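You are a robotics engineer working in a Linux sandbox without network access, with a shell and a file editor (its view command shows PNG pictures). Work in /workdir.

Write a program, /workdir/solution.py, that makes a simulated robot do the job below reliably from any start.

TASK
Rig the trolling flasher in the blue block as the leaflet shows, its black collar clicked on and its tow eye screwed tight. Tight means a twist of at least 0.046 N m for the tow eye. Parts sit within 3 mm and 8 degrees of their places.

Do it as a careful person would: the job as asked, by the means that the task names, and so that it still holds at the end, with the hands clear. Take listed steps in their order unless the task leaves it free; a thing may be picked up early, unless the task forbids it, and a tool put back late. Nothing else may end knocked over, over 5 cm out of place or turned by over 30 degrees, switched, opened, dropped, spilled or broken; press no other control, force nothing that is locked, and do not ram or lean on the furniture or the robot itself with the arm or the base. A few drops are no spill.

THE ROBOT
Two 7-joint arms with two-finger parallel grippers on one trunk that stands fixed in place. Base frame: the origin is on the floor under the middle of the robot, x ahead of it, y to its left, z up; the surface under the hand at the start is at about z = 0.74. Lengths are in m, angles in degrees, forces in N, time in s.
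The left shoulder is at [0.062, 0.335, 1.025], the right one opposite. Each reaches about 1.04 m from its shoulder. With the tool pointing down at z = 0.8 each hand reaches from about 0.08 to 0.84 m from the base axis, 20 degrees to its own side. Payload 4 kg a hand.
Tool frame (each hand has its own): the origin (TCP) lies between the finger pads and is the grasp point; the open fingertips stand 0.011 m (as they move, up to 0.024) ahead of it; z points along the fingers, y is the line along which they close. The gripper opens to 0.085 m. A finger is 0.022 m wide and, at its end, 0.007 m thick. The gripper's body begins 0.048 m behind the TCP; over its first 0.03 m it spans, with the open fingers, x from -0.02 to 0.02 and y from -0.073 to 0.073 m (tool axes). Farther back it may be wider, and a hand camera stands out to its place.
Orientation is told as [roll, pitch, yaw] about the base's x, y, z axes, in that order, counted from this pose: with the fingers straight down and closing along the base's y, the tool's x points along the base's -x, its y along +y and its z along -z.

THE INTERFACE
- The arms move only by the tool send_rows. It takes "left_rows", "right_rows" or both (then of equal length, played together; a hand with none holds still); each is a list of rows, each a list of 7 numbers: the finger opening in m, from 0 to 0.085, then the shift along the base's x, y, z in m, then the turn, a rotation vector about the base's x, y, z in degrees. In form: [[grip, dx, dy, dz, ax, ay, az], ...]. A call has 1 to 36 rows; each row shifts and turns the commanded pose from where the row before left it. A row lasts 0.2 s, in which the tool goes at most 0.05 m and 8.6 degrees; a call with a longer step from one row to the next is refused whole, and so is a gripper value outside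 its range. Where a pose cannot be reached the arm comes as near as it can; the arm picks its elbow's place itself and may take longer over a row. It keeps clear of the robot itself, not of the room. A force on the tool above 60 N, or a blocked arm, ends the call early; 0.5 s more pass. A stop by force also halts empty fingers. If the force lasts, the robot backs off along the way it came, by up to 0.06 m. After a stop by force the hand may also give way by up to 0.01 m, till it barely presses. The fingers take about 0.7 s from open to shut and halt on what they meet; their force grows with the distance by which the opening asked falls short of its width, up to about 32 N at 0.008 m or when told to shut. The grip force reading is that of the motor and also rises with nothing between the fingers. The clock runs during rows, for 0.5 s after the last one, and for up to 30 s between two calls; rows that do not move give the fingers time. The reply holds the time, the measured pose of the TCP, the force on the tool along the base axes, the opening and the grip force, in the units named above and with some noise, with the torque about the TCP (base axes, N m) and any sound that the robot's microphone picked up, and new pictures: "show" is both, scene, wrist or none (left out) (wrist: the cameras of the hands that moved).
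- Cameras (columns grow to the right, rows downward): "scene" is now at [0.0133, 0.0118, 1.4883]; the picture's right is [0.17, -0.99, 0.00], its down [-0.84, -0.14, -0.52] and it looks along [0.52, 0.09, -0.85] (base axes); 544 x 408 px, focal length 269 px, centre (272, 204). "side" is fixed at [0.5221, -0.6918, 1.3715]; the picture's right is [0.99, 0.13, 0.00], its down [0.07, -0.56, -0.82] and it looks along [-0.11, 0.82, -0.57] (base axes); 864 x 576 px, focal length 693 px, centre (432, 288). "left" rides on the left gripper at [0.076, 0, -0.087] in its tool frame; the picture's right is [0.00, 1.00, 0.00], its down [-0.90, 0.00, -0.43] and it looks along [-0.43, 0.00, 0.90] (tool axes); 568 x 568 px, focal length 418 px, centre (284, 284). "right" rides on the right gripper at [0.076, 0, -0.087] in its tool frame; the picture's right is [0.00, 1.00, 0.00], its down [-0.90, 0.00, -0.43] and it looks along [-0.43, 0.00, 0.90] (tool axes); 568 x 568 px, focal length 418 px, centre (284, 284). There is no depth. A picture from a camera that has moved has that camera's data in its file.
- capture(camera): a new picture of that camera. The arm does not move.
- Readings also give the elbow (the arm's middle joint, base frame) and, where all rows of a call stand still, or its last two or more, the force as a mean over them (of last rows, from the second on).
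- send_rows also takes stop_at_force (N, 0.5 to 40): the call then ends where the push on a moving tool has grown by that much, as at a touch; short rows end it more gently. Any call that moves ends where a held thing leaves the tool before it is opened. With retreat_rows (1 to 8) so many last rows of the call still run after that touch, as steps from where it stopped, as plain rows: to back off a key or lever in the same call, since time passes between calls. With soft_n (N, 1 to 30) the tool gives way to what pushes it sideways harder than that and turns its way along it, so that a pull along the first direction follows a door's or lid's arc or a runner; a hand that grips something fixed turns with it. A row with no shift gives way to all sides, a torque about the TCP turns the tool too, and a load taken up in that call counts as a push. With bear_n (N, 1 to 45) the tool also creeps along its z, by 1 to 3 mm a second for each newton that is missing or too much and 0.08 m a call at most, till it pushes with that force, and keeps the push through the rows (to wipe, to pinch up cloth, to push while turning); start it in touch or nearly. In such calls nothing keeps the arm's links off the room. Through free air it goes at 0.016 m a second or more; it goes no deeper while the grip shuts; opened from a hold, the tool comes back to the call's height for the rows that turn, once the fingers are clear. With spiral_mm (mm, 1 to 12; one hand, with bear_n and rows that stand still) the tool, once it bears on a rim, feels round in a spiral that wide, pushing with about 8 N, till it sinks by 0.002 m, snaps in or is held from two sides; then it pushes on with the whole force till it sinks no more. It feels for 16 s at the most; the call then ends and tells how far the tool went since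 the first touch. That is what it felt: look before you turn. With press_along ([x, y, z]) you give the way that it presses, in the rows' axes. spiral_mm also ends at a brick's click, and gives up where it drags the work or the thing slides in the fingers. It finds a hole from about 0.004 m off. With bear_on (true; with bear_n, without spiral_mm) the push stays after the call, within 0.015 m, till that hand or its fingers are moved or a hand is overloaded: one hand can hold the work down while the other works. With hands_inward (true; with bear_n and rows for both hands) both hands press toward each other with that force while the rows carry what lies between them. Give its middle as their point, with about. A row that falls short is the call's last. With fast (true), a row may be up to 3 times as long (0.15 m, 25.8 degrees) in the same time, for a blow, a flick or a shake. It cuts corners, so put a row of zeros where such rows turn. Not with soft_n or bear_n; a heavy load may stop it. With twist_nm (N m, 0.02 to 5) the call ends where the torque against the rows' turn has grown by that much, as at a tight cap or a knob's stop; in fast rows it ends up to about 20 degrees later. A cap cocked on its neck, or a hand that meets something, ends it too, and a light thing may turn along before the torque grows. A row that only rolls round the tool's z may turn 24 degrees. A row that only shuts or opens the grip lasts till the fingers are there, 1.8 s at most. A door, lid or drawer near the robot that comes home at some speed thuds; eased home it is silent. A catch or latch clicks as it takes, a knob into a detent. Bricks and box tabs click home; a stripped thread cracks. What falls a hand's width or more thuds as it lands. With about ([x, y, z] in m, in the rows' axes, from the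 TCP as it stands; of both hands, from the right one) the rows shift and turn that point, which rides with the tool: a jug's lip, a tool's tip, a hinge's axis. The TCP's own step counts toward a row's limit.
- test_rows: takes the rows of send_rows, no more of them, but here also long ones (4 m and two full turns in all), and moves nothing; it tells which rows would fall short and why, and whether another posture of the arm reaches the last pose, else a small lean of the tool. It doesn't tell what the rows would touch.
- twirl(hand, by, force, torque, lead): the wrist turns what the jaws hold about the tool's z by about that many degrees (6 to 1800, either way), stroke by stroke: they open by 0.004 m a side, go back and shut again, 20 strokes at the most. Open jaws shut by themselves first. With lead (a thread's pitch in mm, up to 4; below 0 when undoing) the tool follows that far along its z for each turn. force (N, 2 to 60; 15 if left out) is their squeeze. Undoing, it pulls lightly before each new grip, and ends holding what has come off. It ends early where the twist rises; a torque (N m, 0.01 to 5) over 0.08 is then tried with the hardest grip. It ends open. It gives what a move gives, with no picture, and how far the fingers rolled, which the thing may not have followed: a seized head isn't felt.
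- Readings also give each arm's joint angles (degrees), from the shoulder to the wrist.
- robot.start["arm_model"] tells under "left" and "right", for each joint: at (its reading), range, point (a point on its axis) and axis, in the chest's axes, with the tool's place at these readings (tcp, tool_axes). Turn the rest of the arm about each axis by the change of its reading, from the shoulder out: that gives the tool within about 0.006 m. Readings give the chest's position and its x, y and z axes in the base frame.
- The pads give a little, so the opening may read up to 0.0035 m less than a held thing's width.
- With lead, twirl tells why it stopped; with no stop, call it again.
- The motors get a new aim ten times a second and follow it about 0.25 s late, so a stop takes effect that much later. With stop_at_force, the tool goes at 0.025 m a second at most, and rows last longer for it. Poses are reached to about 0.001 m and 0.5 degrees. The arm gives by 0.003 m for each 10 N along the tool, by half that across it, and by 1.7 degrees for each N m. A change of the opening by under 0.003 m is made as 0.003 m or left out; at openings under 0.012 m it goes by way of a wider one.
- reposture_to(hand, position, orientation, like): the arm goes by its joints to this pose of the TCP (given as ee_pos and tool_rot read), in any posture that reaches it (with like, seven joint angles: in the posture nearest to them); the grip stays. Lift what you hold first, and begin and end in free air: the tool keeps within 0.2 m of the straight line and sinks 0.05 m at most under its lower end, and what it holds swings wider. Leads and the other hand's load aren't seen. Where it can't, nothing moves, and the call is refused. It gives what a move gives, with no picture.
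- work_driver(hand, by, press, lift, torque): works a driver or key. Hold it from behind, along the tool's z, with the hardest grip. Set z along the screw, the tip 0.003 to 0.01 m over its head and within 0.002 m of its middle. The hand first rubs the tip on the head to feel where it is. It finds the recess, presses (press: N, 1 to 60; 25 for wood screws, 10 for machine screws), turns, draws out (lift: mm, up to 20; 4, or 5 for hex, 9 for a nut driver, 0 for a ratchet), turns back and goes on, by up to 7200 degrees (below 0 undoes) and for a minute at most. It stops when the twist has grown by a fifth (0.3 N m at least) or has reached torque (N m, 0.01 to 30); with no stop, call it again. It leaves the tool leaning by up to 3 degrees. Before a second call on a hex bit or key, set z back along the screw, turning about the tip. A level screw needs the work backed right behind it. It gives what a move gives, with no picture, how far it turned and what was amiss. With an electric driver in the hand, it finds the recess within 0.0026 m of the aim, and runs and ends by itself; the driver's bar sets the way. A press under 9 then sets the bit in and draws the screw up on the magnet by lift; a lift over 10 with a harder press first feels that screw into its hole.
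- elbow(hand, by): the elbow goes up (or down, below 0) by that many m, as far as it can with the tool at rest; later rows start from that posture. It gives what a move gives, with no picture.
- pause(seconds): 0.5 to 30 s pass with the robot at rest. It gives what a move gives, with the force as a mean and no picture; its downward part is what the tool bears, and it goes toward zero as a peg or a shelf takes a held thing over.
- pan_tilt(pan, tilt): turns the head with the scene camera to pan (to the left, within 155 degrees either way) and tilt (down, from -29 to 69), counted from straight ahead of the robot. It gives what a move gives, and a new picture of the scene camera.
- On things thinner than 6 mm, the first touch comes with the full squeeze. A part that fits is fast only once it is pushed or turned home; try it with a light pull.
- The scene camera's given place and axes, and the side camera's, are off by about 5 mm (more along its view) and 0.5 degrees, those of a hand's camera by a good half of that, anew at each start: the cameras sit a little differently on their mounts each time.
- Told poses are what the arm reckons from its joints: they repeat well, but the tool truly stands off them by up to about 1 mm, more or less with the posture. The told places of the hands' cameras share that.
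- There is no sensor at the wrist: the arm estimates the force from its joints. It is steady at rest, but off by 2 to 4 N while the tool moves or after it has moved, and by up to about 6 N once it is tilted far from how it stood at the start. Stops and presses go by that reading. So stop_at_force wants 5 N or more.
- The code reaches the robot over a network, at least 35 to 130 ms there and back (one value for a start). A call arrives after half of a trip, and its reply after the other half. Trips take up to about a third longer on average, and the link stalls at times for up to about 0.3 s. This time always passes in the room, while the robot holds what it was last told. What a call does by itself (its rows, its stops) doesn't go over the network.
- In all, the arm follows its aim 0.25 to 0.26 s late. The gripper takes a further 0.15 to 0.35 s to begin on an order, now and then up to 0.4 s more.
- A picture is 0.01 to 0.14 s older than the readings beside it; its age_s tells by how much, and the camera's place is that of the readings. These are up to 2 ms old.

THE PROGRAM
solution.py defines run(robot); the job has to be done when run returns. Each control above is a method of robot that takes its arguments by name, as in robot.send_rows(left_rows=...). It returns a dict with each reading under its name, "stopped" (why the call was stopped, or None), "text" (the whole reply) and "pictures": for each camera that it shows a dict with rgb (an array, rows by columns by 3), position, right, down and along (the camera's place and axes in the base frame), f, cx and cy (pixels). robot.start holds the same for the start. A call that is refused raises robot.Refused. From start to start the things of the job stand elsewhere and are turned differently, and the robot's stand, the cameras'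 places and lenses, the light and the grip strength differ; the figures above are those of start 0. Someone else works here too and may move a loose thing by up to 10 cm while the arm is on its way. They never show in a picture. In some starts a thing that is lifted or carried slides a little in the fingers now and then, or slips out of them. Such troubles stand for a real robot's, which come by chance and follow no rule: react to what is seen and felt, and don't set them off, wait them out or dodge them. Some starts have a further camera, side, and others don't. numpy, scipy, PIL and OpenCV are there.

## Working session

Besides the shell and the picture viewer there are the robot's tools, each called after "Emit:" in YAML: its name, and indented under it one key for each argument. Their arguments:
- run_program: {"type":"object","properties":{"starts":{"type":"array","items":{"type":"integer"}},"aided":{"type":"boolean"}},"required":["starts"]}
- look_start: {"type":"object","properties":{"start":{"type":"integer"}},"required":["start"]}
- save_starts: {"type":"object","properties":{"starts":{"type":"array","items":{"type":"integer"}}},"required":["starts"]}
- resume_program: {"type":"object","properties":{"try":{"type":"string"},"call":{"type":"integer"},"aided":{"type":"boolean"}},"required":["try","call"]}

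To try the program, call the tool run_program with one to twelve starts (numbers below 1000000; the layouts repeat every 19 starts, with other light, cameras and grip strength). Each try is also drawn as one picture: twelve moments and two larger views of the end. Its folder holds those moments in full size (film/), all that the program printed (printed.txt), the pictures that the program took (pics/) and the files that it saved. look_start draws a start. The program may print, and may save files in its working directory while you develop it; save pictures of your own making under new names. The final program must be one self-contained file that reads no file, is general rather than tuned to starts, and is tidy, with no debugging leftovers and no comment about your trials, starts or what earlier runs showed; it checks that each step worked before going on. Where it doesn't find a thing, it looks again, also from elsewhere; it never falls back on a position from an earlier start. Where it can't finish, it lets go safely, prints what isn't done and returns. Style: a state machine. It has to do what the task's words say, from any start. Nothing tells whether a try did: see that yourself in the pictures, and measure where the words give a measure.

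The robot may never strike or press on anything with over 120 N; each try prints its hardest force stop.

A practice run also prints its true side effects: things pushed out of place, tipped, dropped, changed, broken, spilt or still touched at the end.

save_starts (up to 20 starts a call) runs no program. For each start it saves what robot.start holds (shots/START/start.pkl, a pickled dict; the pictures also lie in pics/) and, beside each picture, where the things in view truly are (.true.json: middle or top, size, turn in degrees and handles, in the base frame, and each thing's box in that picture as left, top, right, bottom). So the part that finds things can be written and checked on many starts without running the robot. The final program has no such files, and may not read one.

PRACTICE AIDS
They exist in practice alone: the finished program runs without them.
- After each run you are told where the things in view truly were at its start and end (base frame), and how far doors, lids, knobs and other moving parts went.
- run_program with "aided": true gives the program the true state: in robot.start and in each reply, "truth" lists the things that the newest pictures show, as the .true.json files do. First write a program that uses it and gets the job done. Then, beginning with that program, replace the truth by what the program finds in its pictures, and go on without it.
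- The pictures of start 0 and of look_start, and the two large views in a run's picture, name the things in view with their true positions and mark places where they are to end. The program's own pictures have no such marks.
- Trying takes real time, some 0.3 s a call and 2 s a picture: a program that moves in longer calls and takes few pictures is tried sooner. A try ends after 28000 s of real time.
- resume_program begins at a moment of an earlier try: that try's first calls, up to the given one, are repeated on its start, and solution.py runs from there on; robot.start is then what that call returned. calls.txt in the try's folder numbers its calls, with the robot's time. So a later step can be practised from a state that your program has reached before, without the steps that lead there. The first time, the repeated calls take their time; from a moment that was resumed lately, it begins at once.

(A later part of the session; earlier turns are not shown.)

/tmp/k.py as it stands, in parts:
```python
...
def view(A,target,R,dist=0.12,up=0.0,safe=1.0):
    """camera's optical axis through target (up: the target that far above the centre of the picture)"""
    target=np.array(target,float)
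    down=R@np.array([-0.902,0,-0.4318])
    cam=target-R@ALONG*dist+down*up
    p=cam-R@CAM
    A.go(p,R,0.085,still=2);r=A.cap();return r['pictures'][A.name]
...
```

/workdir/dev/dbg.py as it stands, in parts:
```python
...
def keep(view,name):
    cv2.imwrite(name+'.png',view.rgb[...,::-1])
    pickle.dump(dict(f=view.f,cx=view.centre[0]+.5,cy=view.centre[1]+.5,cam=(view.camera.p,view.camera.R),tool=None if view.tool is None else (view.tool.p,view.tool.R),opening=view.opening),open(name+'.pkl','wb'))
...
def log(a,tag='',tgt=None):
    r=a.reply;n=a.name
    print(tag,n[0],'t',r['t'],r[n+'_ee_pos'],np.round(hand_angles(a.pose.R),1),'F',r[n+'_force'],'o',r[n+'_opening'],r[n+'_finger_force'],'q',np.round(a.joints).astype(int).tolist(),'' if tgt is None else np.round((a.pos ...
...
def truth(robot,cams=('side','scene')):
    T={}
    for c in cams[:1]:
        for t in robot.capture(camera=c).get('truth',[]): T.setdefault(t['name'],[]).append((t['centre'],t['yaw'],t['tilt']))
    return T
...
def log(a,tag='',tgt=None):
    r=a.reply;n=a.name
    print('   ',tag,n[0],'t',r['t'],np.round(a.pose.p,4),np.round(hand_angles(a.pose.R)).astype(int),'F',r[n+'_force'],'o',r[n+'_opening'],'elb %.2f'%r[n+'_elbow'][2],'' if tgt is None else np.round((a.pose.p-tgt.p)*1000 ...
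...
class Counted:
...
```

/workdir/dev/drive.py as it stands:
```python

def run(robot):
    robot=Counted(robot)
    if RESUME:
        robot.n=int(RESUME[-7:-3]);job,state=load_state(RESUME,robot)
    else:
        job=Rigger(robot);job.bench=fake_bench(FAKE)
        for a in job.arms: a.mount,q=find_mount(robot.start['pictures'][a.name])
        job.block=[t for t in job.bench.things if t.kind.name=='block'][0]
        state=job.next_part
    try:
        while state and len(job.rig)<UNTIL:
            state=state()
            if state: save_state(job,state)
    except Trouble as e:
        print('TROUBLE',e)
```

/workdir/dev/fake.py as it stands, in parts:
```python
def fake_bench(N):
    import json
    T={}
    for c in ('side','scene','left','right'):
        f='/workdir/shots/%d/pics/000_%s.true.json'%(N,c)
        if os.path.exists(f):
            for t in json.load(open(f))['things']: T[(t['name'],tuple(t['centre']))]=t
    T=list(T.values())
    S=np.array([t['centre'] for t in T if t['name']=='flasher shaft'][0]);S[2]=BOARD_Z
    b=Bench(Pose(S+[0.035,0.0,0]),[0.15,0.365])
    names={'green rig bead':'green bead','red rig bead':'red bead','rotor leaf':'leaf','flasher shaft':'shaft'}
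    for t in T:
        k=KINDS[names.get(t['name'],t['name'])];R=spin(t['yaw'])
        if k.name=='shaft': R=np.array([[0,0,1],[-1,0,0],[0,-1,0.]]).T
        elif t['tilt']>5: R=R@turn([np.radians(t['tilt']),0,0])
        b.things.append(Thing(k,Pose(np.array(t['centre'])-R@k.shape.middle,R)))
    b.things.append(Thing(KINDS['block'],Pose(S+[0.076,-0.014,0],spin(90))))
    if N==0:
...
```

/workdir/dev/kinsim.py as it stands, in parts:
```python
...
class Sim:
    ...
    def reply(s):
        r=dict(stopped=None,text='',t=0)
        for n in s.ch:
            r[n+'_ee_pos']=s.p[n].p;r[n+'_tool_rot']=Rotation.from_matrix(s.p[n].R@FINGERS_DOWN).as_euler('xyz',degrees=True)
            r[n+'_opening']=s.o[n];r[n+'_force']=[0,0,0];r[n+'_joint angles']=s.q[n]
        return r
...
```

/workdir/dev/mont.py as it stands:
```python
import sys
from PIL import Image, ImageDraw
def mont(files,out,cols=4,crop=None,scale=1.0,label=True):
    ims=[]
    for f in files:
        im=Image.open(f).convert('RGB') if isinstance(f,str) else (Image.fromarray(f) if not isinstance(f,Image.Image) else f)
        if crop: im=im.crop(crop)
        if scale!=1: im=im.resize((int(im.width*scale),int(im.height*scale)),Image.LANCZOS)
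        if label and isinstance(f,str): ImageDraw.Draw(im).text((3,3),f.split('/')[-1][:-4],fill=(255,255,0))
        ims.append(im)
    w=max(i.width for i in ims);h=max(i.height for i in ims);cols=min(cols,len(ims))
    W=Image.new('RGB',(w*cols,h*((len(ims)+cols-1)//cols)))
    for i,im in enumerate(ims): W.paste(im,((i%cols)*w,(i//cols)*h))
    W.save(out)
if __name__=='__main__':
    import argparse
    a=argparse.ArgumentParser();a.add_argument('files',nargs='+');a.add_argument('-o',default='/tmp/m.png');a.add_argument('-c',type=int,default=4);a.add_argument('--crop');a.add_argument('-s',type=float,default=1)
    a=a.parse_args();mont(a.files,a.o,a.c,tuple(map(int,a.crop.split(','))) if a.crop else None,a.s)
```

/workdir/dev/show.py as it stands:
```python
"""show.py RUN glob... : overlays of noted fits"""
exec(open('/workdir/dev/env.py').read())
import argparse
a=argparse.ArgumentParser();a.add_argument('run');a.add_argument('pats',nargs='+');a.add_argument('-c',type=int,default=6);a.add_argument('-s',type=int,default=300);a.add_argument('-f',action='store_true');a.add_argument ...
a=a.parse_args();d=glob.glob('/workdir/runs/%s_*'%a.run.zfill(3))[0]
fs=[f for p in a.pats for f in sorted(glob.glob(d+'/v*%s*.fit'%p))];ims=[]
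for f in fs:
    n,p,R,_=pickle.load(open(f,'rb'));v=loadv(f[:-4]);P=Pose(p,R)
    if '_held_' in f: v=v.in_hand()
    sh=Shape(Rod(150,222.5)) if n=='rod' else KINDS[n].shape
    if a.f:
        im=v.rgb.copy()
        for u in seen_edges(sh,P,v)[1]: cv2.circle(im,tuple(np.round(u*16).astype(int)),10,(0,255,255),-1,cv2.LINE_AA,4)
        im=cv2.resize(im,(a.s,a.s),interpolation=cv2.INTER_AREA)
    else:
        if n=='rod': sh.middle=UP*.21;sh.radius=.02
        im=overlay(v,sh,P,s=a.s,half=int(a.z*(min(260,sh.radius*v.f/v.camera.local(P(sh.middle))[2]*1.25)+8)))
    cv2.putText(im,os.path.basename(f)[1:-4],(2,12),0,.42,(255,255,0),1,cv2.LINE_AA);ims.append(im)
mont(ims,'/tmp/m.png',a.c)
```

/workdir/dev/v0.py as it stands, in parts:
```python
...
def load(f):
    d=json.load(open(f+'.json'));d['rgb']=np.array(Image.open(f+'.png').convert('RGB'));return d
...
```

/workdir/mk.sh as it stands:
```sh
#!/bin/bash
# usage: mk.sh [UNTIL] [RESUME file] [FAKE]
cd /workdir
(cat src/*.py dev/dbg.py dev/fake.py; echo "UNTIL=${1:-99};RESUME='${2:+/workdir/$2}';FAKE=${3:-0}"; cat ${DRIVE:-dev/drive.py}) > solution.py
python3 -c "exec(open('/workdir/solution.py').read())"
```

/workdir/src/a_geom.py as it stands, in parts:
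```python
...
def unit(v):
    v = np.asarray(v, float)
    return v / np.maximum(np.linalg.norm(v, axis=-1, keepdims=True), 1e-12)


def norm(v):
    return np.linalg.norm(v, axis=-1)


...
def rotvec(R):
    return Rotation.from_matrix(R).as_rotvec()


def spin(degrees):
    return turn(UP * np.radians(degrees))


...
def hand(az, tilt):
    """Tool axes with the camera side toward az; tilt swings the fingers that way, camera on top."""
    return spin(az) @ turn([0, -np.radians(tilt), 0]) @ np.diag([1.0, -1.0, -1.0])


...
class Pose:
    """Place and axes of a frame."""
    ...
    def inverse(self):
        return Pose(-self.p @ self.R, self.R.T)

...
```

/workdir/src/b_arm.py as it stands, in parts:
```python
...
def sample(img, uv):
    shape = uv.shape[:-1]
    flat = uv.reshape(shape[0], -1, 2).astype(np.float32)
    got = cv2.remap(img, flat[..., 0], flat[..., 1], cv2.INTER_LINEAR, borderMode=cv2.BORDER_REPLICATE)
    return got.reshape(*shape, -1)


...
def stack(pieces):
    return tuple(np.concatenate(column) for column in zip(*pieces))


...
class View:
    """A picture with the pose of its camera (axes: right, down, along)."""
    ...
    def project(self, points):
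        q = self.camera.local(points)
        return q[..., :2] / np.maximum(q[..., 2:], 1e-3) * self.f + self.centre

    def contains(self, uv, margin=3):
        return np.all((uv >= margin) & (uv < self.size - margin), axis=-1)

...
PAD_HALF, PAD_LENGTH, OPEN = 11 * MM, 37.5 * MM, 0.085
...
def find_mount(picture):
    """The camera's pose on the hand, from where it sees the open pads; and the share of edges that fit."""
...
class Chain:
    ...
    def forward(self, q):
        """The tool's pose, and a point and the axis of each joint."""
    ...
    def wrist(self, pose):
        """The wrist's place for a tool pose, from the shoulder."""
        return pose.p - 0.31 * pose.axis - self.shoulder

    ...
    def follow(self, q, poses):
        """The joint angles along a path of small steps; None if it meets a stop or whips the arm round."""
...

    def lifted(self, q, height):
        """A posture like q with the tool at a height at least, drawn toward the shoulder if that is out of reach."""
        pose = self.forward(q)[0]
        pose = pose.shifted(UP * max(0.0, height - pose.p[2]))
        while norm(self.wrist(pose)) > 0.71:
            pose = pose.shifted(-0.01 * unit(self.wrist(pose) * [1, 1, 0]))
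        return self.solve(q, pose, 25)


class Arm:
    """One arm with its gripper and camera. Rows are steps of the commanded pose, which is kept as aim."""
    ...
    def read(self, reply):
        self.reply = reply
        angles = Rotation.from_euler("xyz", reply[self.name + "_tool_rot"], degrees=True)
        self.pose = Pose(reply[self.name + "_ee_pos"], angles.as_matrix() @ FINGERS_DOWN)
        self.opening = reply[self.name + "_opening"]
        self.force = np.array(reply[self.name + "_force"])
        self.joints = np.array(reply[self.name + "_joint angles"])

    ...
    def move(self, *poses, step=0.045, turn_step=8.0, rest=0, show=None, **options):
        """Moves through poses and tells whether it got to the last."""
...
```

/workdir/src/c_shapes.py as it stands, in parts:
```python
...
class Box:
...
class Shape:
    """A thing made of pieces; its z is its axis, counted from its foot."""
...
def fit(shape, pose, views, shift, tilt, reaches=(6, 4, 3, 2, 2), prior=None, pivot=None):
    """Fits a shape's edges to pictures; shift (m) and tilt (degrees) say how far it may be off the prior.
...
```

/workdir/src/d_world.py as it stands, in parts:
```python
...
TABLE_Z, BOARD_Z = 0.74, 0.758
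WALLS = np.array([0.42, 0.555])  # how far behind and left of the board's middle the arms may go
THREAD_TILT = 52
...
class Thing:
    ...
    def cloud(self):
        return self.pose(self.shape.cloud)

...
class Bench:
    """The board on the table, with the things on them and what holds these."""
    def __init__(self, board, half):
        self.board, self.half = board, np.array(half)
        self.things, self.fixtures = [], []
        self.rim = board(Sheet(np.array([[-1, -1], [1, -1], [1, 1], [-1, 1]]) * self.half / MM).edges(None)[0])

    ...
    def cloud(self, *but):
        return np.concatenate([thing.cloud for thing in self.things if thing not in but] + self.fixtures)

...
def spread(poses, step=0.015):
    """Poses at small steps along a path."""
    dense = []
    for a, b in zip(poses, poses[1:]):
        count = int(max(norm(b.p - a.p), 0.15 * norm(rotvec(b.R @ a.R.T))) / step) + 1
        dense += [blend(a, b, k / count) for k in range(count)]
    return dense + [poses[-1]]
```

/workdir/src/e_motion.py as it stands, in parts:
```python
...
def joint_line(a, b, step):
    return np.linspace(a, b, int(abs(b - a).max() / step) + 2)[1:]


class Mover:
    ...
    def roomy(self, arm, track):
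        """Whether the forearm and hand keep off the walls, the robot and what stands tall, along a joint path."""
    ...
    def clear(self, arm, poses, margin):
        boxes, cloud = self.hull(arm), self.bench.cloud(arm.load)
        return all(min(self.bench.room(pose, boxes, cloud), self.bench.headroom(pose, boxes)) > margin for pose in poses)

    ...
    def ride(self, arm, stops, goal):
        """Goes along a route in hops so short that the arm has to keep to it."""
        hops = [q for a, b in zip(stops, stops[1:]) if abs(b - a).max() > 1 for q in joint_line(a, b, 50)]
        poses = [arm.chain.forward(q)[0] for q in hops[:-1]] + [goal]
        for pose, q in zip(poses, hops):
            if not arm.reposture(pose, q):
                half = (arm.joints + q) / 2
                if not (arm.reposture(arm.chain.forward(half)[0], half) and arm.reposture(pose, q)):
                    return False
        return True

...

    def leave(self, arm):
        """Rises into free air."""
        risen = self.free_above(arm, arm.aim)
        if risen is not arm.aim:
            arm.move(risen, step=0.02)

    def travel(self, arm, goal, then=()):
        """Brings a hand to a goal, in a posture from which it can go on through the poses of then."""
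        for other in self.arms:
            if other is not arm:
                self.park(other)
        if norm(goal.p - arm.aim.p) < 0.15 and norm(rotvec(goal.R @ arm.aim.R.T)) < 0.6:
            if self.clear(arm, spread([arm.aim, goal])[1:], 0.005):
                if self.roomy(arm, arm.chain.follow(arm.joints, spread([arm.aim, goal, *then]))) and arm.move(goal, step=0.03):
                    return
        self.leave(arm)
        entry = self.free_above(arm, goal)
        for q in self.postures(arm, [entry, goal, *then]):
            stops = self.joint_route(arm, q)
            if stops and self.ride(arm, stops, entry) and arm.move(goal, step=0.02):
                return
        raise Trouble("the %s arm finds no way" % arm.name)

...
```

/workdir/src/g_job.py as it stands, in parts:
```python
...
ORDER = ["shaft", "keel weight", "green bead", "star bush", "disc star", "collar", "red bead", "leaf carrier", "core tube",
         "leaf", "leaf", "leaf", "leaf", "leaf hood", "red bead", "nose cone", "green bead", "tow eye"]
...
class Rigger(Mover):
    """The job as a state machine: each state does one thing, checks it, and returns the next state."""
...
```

View /tmp/m.png

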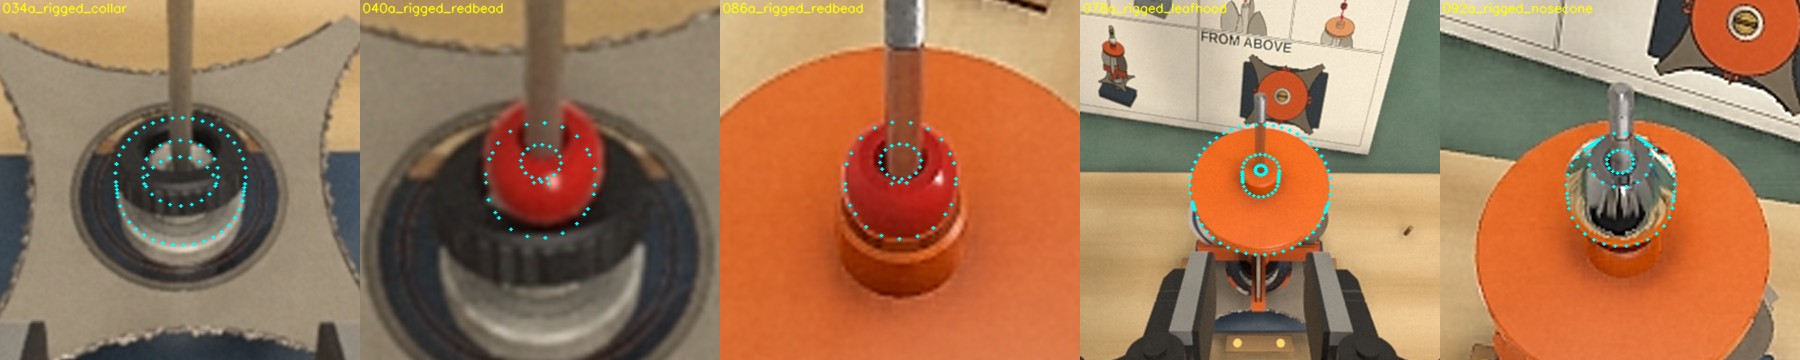

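```bash
cd /workdir
cat > dev/e7.py <<'E'
ORDER[:]=["shaft","tow eye"]
def tighten(self):
    arm=self.arm
    for k in range(4):
        r=self.robot.twirl(hand=arm.name,by=900,force=20,torque=0.06,lead=0.7);arm.read(r);arm.aim=arm.pose
        print(r['text'][-700:]);log(arm,'twirl')
        print(truth(self.robot).get('tow eye'))
        keep(View(self.robot.capture(camera=arm.name)['pictures'][arm.name],arm.pose@arm.mount),'tw%d'%k)
Rigger.tighten=tighten
E
cat dev/e7.py dev/drive.py > /tmp/d.py; DRIVE=/tmp/d.py ./mk.sh 18
```

```text
(no output)
```

Emit:
run_program:
  starts: [0]
  aided: true

```text
start 0: the program ran to its end; ended at 381 s after 110 calls; force stops 0; side effects: none; picture: runs/015_start0/film.png
truly, at the start (base frame, m): keel weight middle [0.462, 0.298, 0.766], turned -41.0 degrees; green rig bead middle [0.575, 0.446, 0.746], turned -15.0 degrees; star bush middle [0.433, 0.359, 0.767], turned -77.0 degrees; disc star middle [0.54, 0.35, 0.779], turned -90.0 degrees; red rig bead middle [0.397, 0.446, 0.746], turned -178.0 degrees; leaf carrier middle [0.536, 0.213, 0.775], turned -64.0 degrees; core tube middle [0.575, -0.065, 0.783], turned -90.0 degrees; rotor leaf middle [0.561, -0.125, 0.804], turned 0.0 degrees; rotor leaf middle [0.561, -0.17, 0.804], turned 0.0 degrees; rotor leaf middle [0.561, -0.215, 0.804], turned 0.0 degrees; rotor leaf middle [0.561, -0.26, 0.804], turned 0.0 degrees; leaf hood middle [0.34, 0.059, 0.767], turned -125.0 degrees; red rig bead middle [0.416, -0.028, 0.763], turned 78.0 degrees; nose cone middle [0.39, -0.16, 0.766], turned -90.0 degrees; green rig bead middle [0.619, -0.07, 0.763], turned 88.0 degrees; flasher shaft middle [0.45, 0.074, 0.772], turned 0.0 degrees
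truly, at the end (base frame, m): keel weight middle [0.462, 0.298, 0.766], turned -41.0 degrees; star bush middle [0.433, 0.359, 0.767], turned -77.0 degrees; disc star middle [0.54, 0.35, 0.779], turned -90.0 degrees; leaf carrier middle [0.536, 0.213, 0.775], turned -64.0 degrees; core tube middle [0.575, -0.065, 0.783], turned -90.0 degrees; rotor leaf middle [0.561, -0.125, 0.804], turned 0.0 degrees; rotor leaf middle [0.561, -0.17, 0.804], turned 0.0 degrees; rotor leaf middle [0.561, -0.215, 0.804], turned 0.0 degrees; rotor leaf middle [0.561, -0.26, 0.804], turned 0.0 degrees; leaf hood middle [0.34, 0.059, 0.767], turned -125.0 degrees; red rig bead middle [0.416, -0.028, 0.763], turned 78.0 degrees; nose cone middle [0.39, -0.16, 0.766], turned -90.0 degrees; green rig bead middle [0.619, -0.07, 0.763], turned 88.0 degrees; flasher shaft middle [0.525, 0.06, 0.873], turned -89.0 degrees; star collar middle [0.361, 0.366, 0.762], turned -118.0 degrees; tow eye middle [0.525, 0.06, 0.989], turned -179.0 degrees
er_force: 0.0
right_joint angles: [6.2, 0.0, 5.9, 52.0, 0.3, 95.1, 0.0]
right_elbow: [0.0609, -0.3349, 1.4462]
chest position: [0.0, -0.0, 1.0247]
chest axes: [[1.0, 0.0, 0.0], [0.0, 1.0, 0.0], [0.0, 0.0, 1.0]]
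head pan, tilt: [9.7, 58.4]
fingers rolled: 900.0
strokes: 6
    twirl l t 329.2 [0.5255 0.0589 1.0068] [149  -1] F [-0.1, -0.6, 0.0] o 0.0196 elb 1.35   fingers rolled: 900.0 | strokes: 6
[([0.525, 0.06, 0.99], -176.0, 0)]
    [STOP 105] the twist at the wrist rose to the torque asked for [0.3049, 0.285, 1.3641] [0.0609, -0.3349, 1.4462]
0.39, -0.11]
left_opening: 0.0196
left_finger_force: 0.1
left_joint angles: [12.0, 36.8, -34.2, 68.1, 19.3, 79.8, 107.8]
left_elbow: [0.3049, 0.285, 1.3641]
right_ee_pos: [0.4767, -0.3284, 1.3797]
right_tool_rot: [0.3, 32.9, -179.8]
right_force: [-0.1, 1.1, 1.0]
right_mean force: [-0.12, 1.12, 0.98]
right_moment: [-0.03, 0.13, -0.11]
right_opening: 0.0248
right_finger_force: 0.0
right_joint angles: [6.2, 0.0, 5.9, 52.0, 0.3, 95.1, 0.0]
right_elbow: [0.0609, -0.3349, 1.4462]
chest position: [0.0, -0.0, 1.0247]
chest axes: [[1.0, 0.0, 0.0], [0.0, 1.0, 0.0], [0.0, 0.0, 1.0]]
head pan, tilt: [9.7, 58.4]
fingers rolled: 332.0
strokes: 4
stopped: the twist at the wrist rose to the torque asked for
    twirl l t 369.0 [0.5257 0.0593 1.0061] [-152    0] F [-1.9, -0.3, 0.4] o 0.0196 elb 1.36  the twist at the wrist rose to the torque asked for fingers rolled: 332.0 | strokes: 4
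[([0.525, 0.06, 0.989], -176.0, 0)]
    [STOP 108] the twist at the wrist rose to the torque asked for [0.309, 0.2879, 1.361] [0.0609, -0.3349, 1.4462]
21, -0.17, -0.17]
left_opening: 0.02
left_finger_force: 0.0
left_joint angles: [11.0, 37.4, -36.5, 67.9, 20.9, 80.4, 116.8]
left_elbow: [0.309, 0.2879, 1.361]
right_ee_pos: [0.4767, -0.3284, 1.3797]
right_tool_rot: [0.3, 32.9, -179.8]
right_force: [-0.3, 1.2, 1.1]
right_mean force: [-0.25, 1.24, 1.05]
right_moment: [-0.01, 0.09, -0.15]
right_opening: 0.0248
right_finger_force: 0.1
right_joint angles: [6.2, 0.0, 5.9, 52.0, 0.3, 95.1, 0.0]
right_elbow: [0.0609, -0.3349, 1.4462]
chest position: [0.0, -0.0, 1.0247]
chest axes: [[1.0, 0.0, 0.0], [0.0, 1.0, 0.0], [0.0, 0.0, 1.0]]
head pan, tilt: [9.7, 58.4]
fingers rolled: 2.0
strokes: 2
stopped: the twist at the wrist rose to the torque asked for
    twirl l t 381.0 [0.526  0.0598 1.006 ] [-162    0] F [-1.0, -1.8, 0.2] o 0.02 elb 1.36  the twist at the wrist rose to the torque asked for fingers rolled: 2.0 | strokes: 2
[([0.525, 0.06, 0.989], -179.0, 0)]
```

```bash
cd /workdir; grep -v "reposture_to [lr]" runs/015_start0/printed.txt | grep -v "^left_\|^right_\|^chest\|^head" | cut -c1-420 | awk '/approach 1 tow eye/{f=1} f' | head -60;  python3 dev/show.py 15 towey rod -c 6 -s 280 -z 1.5
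```

```text
== ck 28 approach 1 tow eye
#005 located tow eye [ 0.6073 -0.165   0.7662] lean 90.8 yaw -114.5 d [ 0.1 -0.   1.9] rot [ 0.5 -1.2  0.5] share 0.74
== ck 35 take 1 tow eye
    shut r t 78.9 [ 0.6095 -0.1667  0.7858] [-25  -7] F [1.0, -0.1, 3.0] o 0.0128 elb 1.27 [ 0.  -0.4 -0.3]  
#006 held tow eye [0.0003 0.     0.0196] lean 81.8 yaw 89.6 d [ 0.4  0.  -0.1] rot [-0.2  0.  -0.3] share 0.70
== ck 40 set_down 1 tow eye
    set down r t 91.0 [ 0.48   -0.0871  0.7861] [ 30 -10] F [1.4, 1.4, 2.9] o 0.0128 elb 1.31 [-0.2 -0.1  1.9] stopped in row 12 (right hand): the force on the tool chan 
== ck 48 approach 1 tow eye
#007 located tow eye [ 0.4767 -0.0899  0.7655] lean 91.2 yaw -59.6 d [-0.6 -1.2  1. ] rot [ 2.5 -2.  -0.5] share 0.63
== ck 55 take 1 tow eye
    shut l t 115.7 [ 0.4706 -0.0945  0.7848] [-149  -11] F [-0.3, -0.2, -1.1] o 0.0128 elb 1.28 [ 0.  -0.6 -0.1]  
#008 held tow eye [-0.0034 -0.      0.0205] lean 97.8 yaw -90.0 d [ 0.3 -0.   0. ] rot [ 0.  -2.1 -0.1] share 0.77
== ck 60 set_down 1 tow eye
    set down l t 142.2 [ 0.4784 -0.0607  0.7798] [ 8 62] F [-1.3, -1.0, 2.5] o 0.0128 elb 1.23 [-0.2 -0.2  0.2] stopped in row 13 (left hand): the force on the tool chang 
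== ck 72 approach 1 tow eye
#009 located tow eye [ 0.4935 -0.0591  0.7665] lean 1.2 yaw 99.5 d [-2.9 -1.   1.5] rot [-1.2 -0.1  1.2] share 0.71
== ck 81 take 1 tow eye
    shut l t 175.2 [ 0.4934 -0.0586  0.7861] [-110    1] F [0.0, 0.0, 2.4] o 0.0128 elb 1.29 [-0.1  0.1 -0.7]  
#010 held tow eye [ 0.0003 -0.      0.0192] lean 178.1 yaw 149.8 d [ 0.2 -0.  -0.4] rot [-0.5  1.9 -0.2] share 0.76
== ck 87 screw_eye 1 tow eye
#011 shaft rod [0.5244 0.0595 0.9845] lean 0.3 yaw 90.0 d [-1.  -0.5 -0. ] rot [ 0.1 -0.3  0. ] share 0.93
#012 held tow eye [0.0005 0.     0.0189] lean 177.9 yaw 149.4 d [ 0.2  0.  -0.3] rot [-0.1  0.2 -0.3] share 0.81
    settled l t 192.3 [0.5238 0.0597 1.0148] [-31   0] F [-0.3, -0.2, 1.3] o 0.0128 elb 1.38 [ 0.1 -0.2  4.4]  
    on tip l t 195.2 [0.5247 0.0593 1.0091] [-31   0] F [-0.5, -0.4, 0.5] o 0.0128 elb 1.38 [ 1.  -0.6 -1.3] stopped in row 12 (left hand): the force on the tool chang 
#013 ontip tow eye [0.5251 0.0591 0.9902] lean 2.2 yaw 179.8  share 0.00
== ck 98 tighten 1 tow eye
-0.3]
fingers rolled: 900.0
strokes: 6
    twirl l t 257.6 [0.5241 0.0606 1.008 ] [149  -1] F [0.0, 0.2, -0.3] o 0.0196 elb 1.35   fingers rolled: 900.0 | strokes: 6
[([0.525, 0.06, 0.991], 3.0, 0)]
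 0.0]
fingers rolled: 900.0
strokes: 6
    twirl l t 329.2 [0.5255 0.0589 1.0068] [149  -1] F [-0.1, -0.6, 0.0] o 0.0196 elb 1.35   fingers rolled: 900.0 | strokes: 6
[([0.525, 0.06, 0.99], -176.0, 0)]
    [STOP 105] the twist at the wrist rose to the torque asked for [0.3049, 0.285, 1.3641] [0.0609, -0.3349, 1.4462]
0.39, -0.11]
fingers rolled: 332.0
strokes: 4
stopped: the twist at the wrist rose to the torque asked for
    twirl l t 369.0 [0.5257 0.0593 1.0061] [-152    0] F [-1.9, -0.3, 0.4] o 0.0196 elb 1.36  the twist at the wrist rose to the torque asked for fingers rolled: 332.0 | strokes: 4
[([0.525, 0.06, 0.989], -176.0, 0)]
    [STOP 108] the twist at the wrist rose to the torque asked for [0.309, 0.2879, 1.361] [0.0609, -0.3349, 1.4462]
21, -0.17, -0.17]
fingers rolled: 2.0
strokes: 2
stopped: the twist at the wrist rose to the torque asked for
    twirl l t 381.0 [0.526  0.0598 1.006 ] [-162    0] F [-1.0, -1.8, 0.2] o 0.02 elb 1.36  the twist at the wrist rose to the torque asked for fingers rolled: 2.0 | strokes: 2
[([0.525, 0.06, 0.989], -179.0, 0)]
```

View /tmp/m.png

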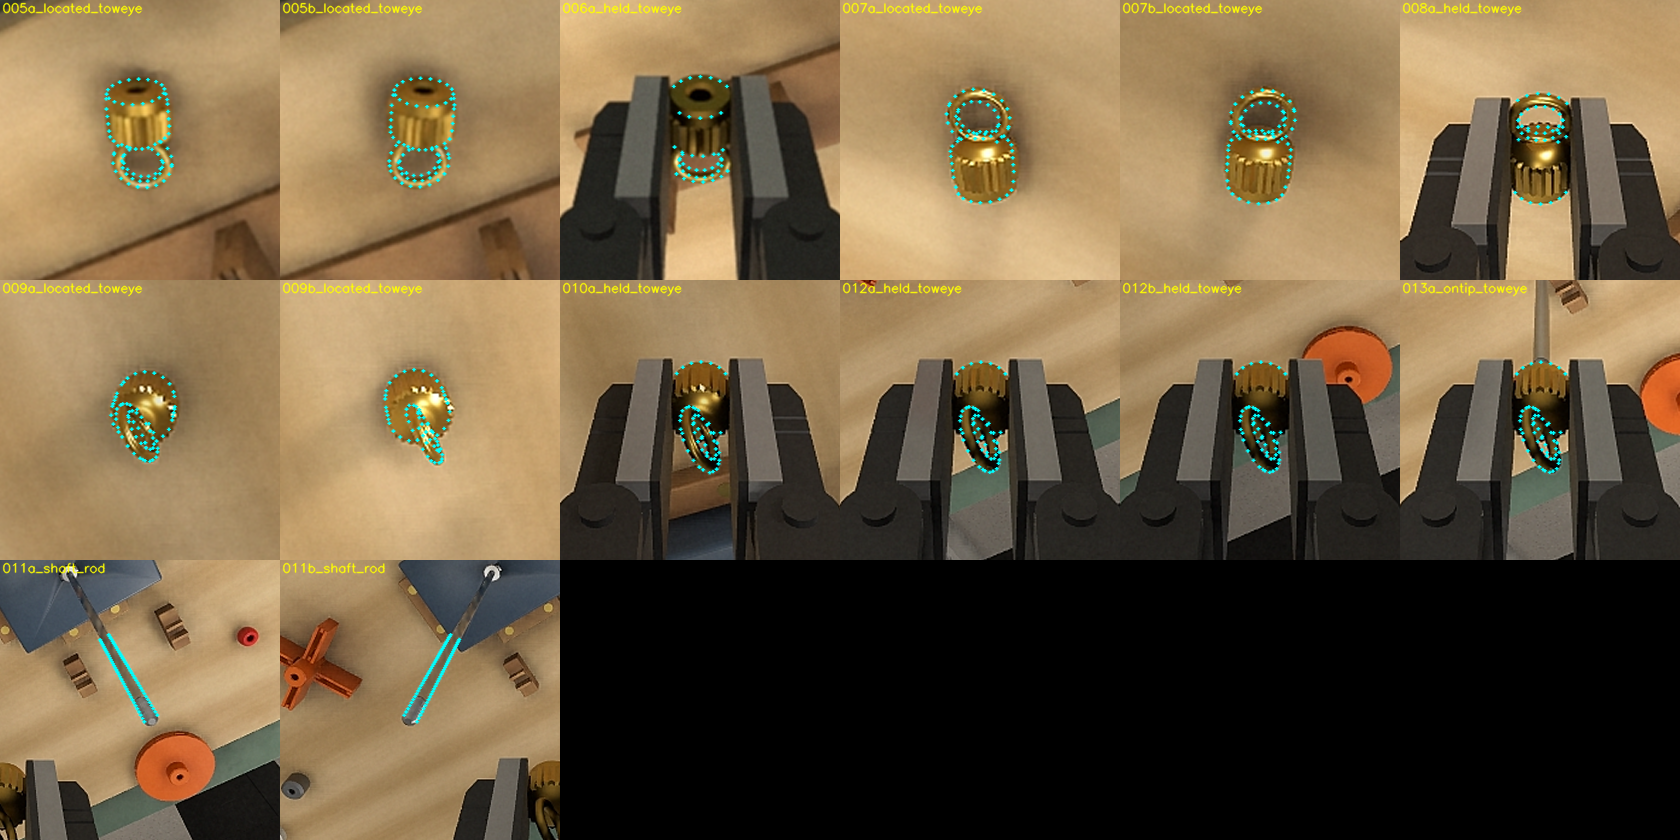

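```bash
cd /workdir
cat > src/e2_survey.py <<'E'


# ---------------------------------------------------------------- finding things

BOARD = Shape(Box((-150, -365, -18), (150, 365, 0)))


def tints(rgb):
    """Log ratios of red to green and of green to blue, and log brightness."""
    r, g, b = np.moveaxis(np.log(np.asarray(rgb, np.float32) + 6), -1, 0)
    return np.stack([r - g, g - b, (r + g + b) / 3], -1)


def fixed_view(picture):
    return View(picture, Pose(picture["position"], np.array([picture[axis] for axis in ("right", "down", "along")]).T))


def find_board(view):
    """Roughly where the board lies: the patch of its size that is warmest against what is round it."""
    cell = 0.005
    x, y = np.mgrid[0:1.1:cell, -0.9:0.9:cell]
    uv = view.project(np.dstack([x, y, np.full_like(x, BOARD_Z)]))
    tint = tints(sample(view.rgb, uv))
    warmth = tint[..., 0] + tint[..., 1]
    seen = view.contains(uv)
    warmth = np.clip(warmth - np.median(warmth[seen]), -0.25, 0.35) * seen
    size = tuple(np.round(BOARD.corners.max(0)[1::-1] * 2 / cell).astype(int))
    wider = (size[0] + 12, size[1] + 12)
    best = (-np.inf, None)
    for yaw in range(-20, 21, 2):
        to_grid = cv2.getRotationMatrix2D((x.shape[1] / 2, x.shape[0] / 2), yaw, 1)
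        turned = cv2.warpAffine(warmth, to_grid, x.shape[::-1], flags=cv2.WARP_INVERSE_MAP)
        merit = 2 * cv2.boxFilter(turned, -1, size, normalize=False) - cv2.boxFilter(turned, -1, wider, normalize=False)
        row, column = np.unravel_index(merit.argmax(), merit.shape)
        if merit.max() > best[0]:
            column, row = to_grid @ [column, row, 1]
            best = merit.max(), Pose([x[0, 0] + row * cell, y[0, 0] + column * cell, BOARD_Z], spin(yaw))
    return best[1]
E
cat > /tmp/t.py <<'E'
exec(open('/workdir/dev/env.py').read());exec(open('/workdir/dev/fake.py').read())
for N in range(19):
    st=pickle.load(open('shots/%d/start.pkl'%N,'rb'));v=fixed_view(st['pictures']['scene']);b=find_board(v);t=fake_bench(N).board
    f,sh=fit(BOARD,b,[v],[.01,.01,.0001],[.01,.01,2])
    print(N,np.round((b.p-t.p)[:2]*1000),round(b.yaw),np.round((f.p-t.p)[:2]*1000),round(f.yaw,1),round(sh,2),list(st['pictures']),np.round(st['right_ee_pos'],2),np.round(st['left_ee_pos'],2))
E
python3 /tmp/t.py
```

```text
0 [-10. -29.] 0 [ -6. -28.] 0.2 0.68 ['scene', 'right', 'left', 'side'] [ 0.38 -0.03  1.08] [0.46 0.44 1.06]
1 [ -5. -24.] 0 [ -2. -29.] 0.4 0.66 ['scene', 'right', 'left', 'side'] [ 0.43 -0.15  1.07] [0.41 0.21 1.09]
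2 [  0. -29.] 0 [ 10. -27.] 0.2 0.7 ['scene', 'right', 'left', 'side'] [ 0.41 -0.2   1.08] [0.5  0.21 1.01]
3 [  0. -39.] 0 [  1. -37.] -0.3 0.71 ['scene', 'right', 'left', 'side'] [ 0.43 -0.17  1.06] [0.47 0.28 1.09]
4 [0. 6.] 0 [ 5. -2.] -0.1 0.72 ['scene', 'right', 'left', 'side'] [ 0.44 -0.32  1.06] [0.44 0.13 1.1 ]
5 [ -0. -34.] 0 [  7. -31.] 0.2 0.7 ['scene', 'right', 'left', 'side'] [ 0.43 -0.17  1.09] [0.47 0.27 1.05]
6 [-5.  1.] 0 [-2.  5.] 0.1 0.56 ['scene', 'right', 'left', 'side'] [ 0.45 -0.3   1.1 ] [0.53 0.1  1.01]
7 [-10. -29.] 0 [ -5. -39.] -0.3 0.62 ['scene', 'right', 'left', 'side'] [ 0.38 -0.01  1.07] [0.48 0.44 1.08]
8 [-5. 16.] 0 [-1.  9.] -0.1 0.73 ['scene', 'right', 'left', 'side'] [ 0.46 -0.43  1.03] [0.37 0.04 1.04]
9 [-15. -14.] 0 [-11. -20.] 0.1 0.63 ['scene', 'right', 'left', 'side'] [ 0.54 -0.32  1.  ] [0.45 0.08 1.09]
10 [  0. -39.] 0 [  9. -35.] 0.8 0.63 ['scene', 'right', 'left', 'side'] [ 0.38 -0.03  1.03] [0.45 0.31 1.07]
11 [ 0. 11.] 0 [3. 5.] -0.6 0.65 ['scene', 'right', 'left', 'side'] [ 0.47 -0.41  1.05] [0.45 0.11 1.04]
12 [ -0. -34.] 0 [  2. -32.] 0.0 0.65 ['scene', 'right', 'left', 'side'] [0.38 0.   1.03] [0.42 0.34 1.08]
13 [ -5. -24.] 0 [ -5. -28.] 0.9 0.63 ['scene', 'right', 'left', 'side'] [ 0.43 -0.16  1.08] [0.48 0.26 1.04]
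14 [ 0. 11.] 0 [2. 4.] -0.2 0.72 ['scene', 'right', 'left', 'side'] [ 0.42 -0.2   1.08] [0.51 0.19 1.01]
15 [ 0. 11.] 0 [8. 3.] -0.3 0.67 ['scene', 'right', 'left', 'side'] [ 0.39 -0.24  1.11] [0.53 0.12 1.02]
16 [-5. -9.] 0 [ 1. -7.] -0.3 0.65 ['scene', 'right', 'left', 'side'] [ 0.43 -0.17  1.1 ] [0.5  0.22 1.03]
17 [  5. -39.] 0 [  8. -38.] -0.1 0.7 ['scene', 'right', 'left', 'side'] [ 0.42 -0.18  1.1 ] [0.46 0.28 1.11]
18 [ -5. -24.] 0 [ -1. -31.] 0.0 0.57 ['scene', 'right', 'left', 'side'] [ 0.46 -0.05  1.01] [0.48 0.37 1.01]
```

```bash
cd /workdir; cat > /tmp/t.py <<'E'
exec(open('/workdir/dev/env.py').read());exec(open('/workdir/dev/fake.py').read())
ims=[]
for N in (0,3,4,7,8,14):
    st=pickle.load(open('shots/%d/start.pkl'%N,'rb'));v=fixed_view(st['pictures']['scene']);t=fake_bench(N).board
    x,y=np.mgrid[.25:-.25:-.002,.56:-.56:-.002];im=sample(v.rgb,v.project(t(np.dstack([x,y,0*x])))).copy()
    cv2.rectangle(im,(int((.56-.365)/.002),50),(int((.56+.365)/.002),200),(255,0,255),1);ims.append(im)
mont(ims,'/tmp/m.png',2)
E
python3 /tmp/t.py
```

```text
(no output)
```

View /tmp/m.png

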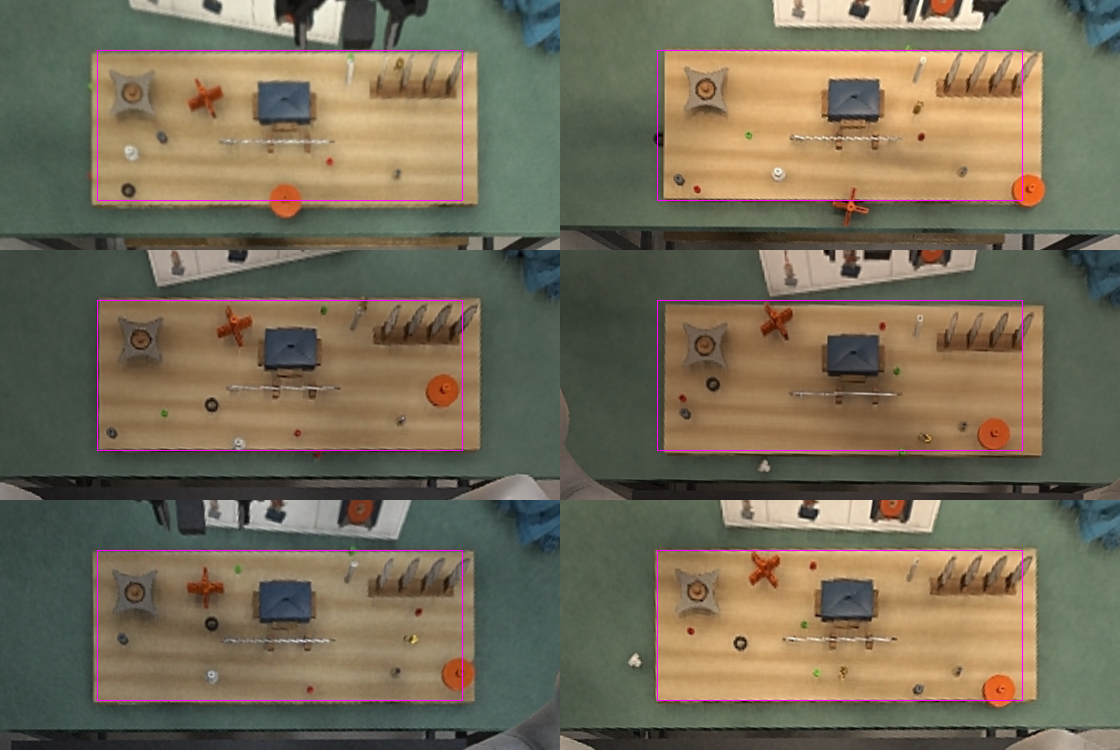

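```bash
cd /workdir; sed -i 's/Box((-150, -365, -18), (150, 365, 0))/Box((-150, -380, -18), (150, 380, 0))/' src/e2_survey.py; sed -i 's/Pose(S+\[0.035,0.0,0\]),\[0.15,0.365\]/Pose(S+[0.035,-0.014,0]),[0.15,0.38]/' dev/fake.py
sed -i 's/WALLS = np.array(\[0.42, 0.555\])/WALLS = np.array([0.42, 0.57])/' src/d_world.py
python3 - <<'E'
s=open('/workdir/src/e_motion.py').read()
s=s.replace('''    def leave(self, arm):''','''    def sweep(self):
        """Pictures from above along the whole board, taken with the right hand."""
        arm, board, views = self.arms[0], self.bench.board, []
        arm.grip = OPEN
        for k, y in enumerate(np.linspace(-0.5, 0.34, 8)):
            target, eye = board([0.01, y, 0]), board([0.06 if k % 2 == 0 else -0.06, y, 0.42])
            while True:
                along = unit(target - eye)
                right = unit(np.cross(along, board.R[:, 1]))
                pose = Pose(eye, np.c_[right, np.cross(along, right), along]) @ arm.mount.inverse()
                if norm(arm.chain.wrist(pose)) < 0.705:
                    break
                eye = eye - 0.01 * unit(arm.chain.wrist(pose) * [1, 1, 0])
            self.travel(arm, pose)
            views.append(arm.look())
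        return views

    def leave(self, arm):''')
s=s.replace('''        if norm(goal.p - arm.aim.p) < 0.15 and norm(rotvec(goal.R @ arm.aim.R.T)) < 0.6:
            if self.clear(arm, spread([arm.aim, goal])[1:], 0.005):
                if self.roomy(arm, arm.chain.follow(arm.joints, spread([arm.aim, goal, *then]))) and arm.move(goal, step=0.03):
                    return
''','''        if norm(goal.p - arm.aim.p) < 0.2 and norm(rotvec(goal.R @ arm.aim.R.T)) < 0.6:
            if self.clear(arm, spread([arm.aim, goal])[1:], 0.005):
                if self.roomy(arm, arm.chain.follow(arm.joints, spread([arm.aim, goal, *then]))) and arm.move(goal):
                    return
''')
s=s.replace('''        """Goes along a route in hops so short that the arm has to keep to it."""
        hops = [q for a, b in zip(stops, stops[1:]) if abs(b - a).max() > 1 for q in joint_line(a, b, 50)]
''','''        """Goes along a route in hops that keep the tool near a straight line."""
        hops = [q for a, b in zip(stops, stops[1:]) if abs(b - a).max() > 1 for q in arm.chain.hops(a, b)]
''')
s=s.replace("if stops and self.ride(arm, stops, entry) and arm.move(goal, step=0.02):","if stops and self.ride(arm, stops, entry) and (entry is goal or arm.move(goal, step=0.02)):")
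open('/workdir/src/e_motion.py','w').write(s)
s=open('/workdir/src/b_arm.py').read()
s=s.replace('''    def lifted(self, q, height):''','''    def hops(self, a, b):
        """Stops on the straight way by the joints from a to b, between which the tool neither swings wide nor sags."""
        places = np.array([self.forward(q)[0].p for q in np.linspace(a, b, 9)])
        swings = norm(places - np.linspace(places[0], places[-1], 9)).max()
        if swings < 0.12 and places[[0, -1], 2].min() - places[:, 2].min() < 0.03 and abs(b - a).max() < 165:
            return [b]
        return self.hops(a, (a + b) / 2) + self.hops((a + b) / 2, b)

    def lifted(self, q, height):''')
open('/workdir/src/b_arm.py','w').write(s)
s=open('/workdir/src/d_world.py').read()
s=s.replace("self.things, self.fixtures = [], []","self.things, self.fixtures = [], [np.zeros((0, 3))]")
open('/workdir/src/d_world.py','w').write(s)
E
cat > dev/collect.py <<'E'
def run(robot):
    import time
    robot=Counted(robot);job=Rigger(robot)
    job.bench=b=Bench(find_board(fixed_view(robot.start['pictures']['scene'])),[.15,.38])
    b.fixtures.append(b.board(Box((-150,-380,180),(150,380,181)).cloud()[::7]))
    for a in job.arms: a.mount,q=find_mount(robot.start['pictures'][a.name]);print(a.name,q)
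    T={}
    look=Arm.look
    def look2(s,*a,**k):
        v=look(s,*a,**k)
        for t in s.reply.get('truth',[]): T[(t['name'],tuple(t['centre']))]=t
        return v
    Arm.look=look2
    for i,v in enumerate(job.sweep()): keep(v,'s%d'%i)
    pickle.dump((b.board.p,b.board.R,list(T.values())),open('survey.pkl','wb'))
    print('t',job.arms[0].reply['t'])
E
DRIVE=dev/collect.py ./mk.sh
```

```text
(no output)
```

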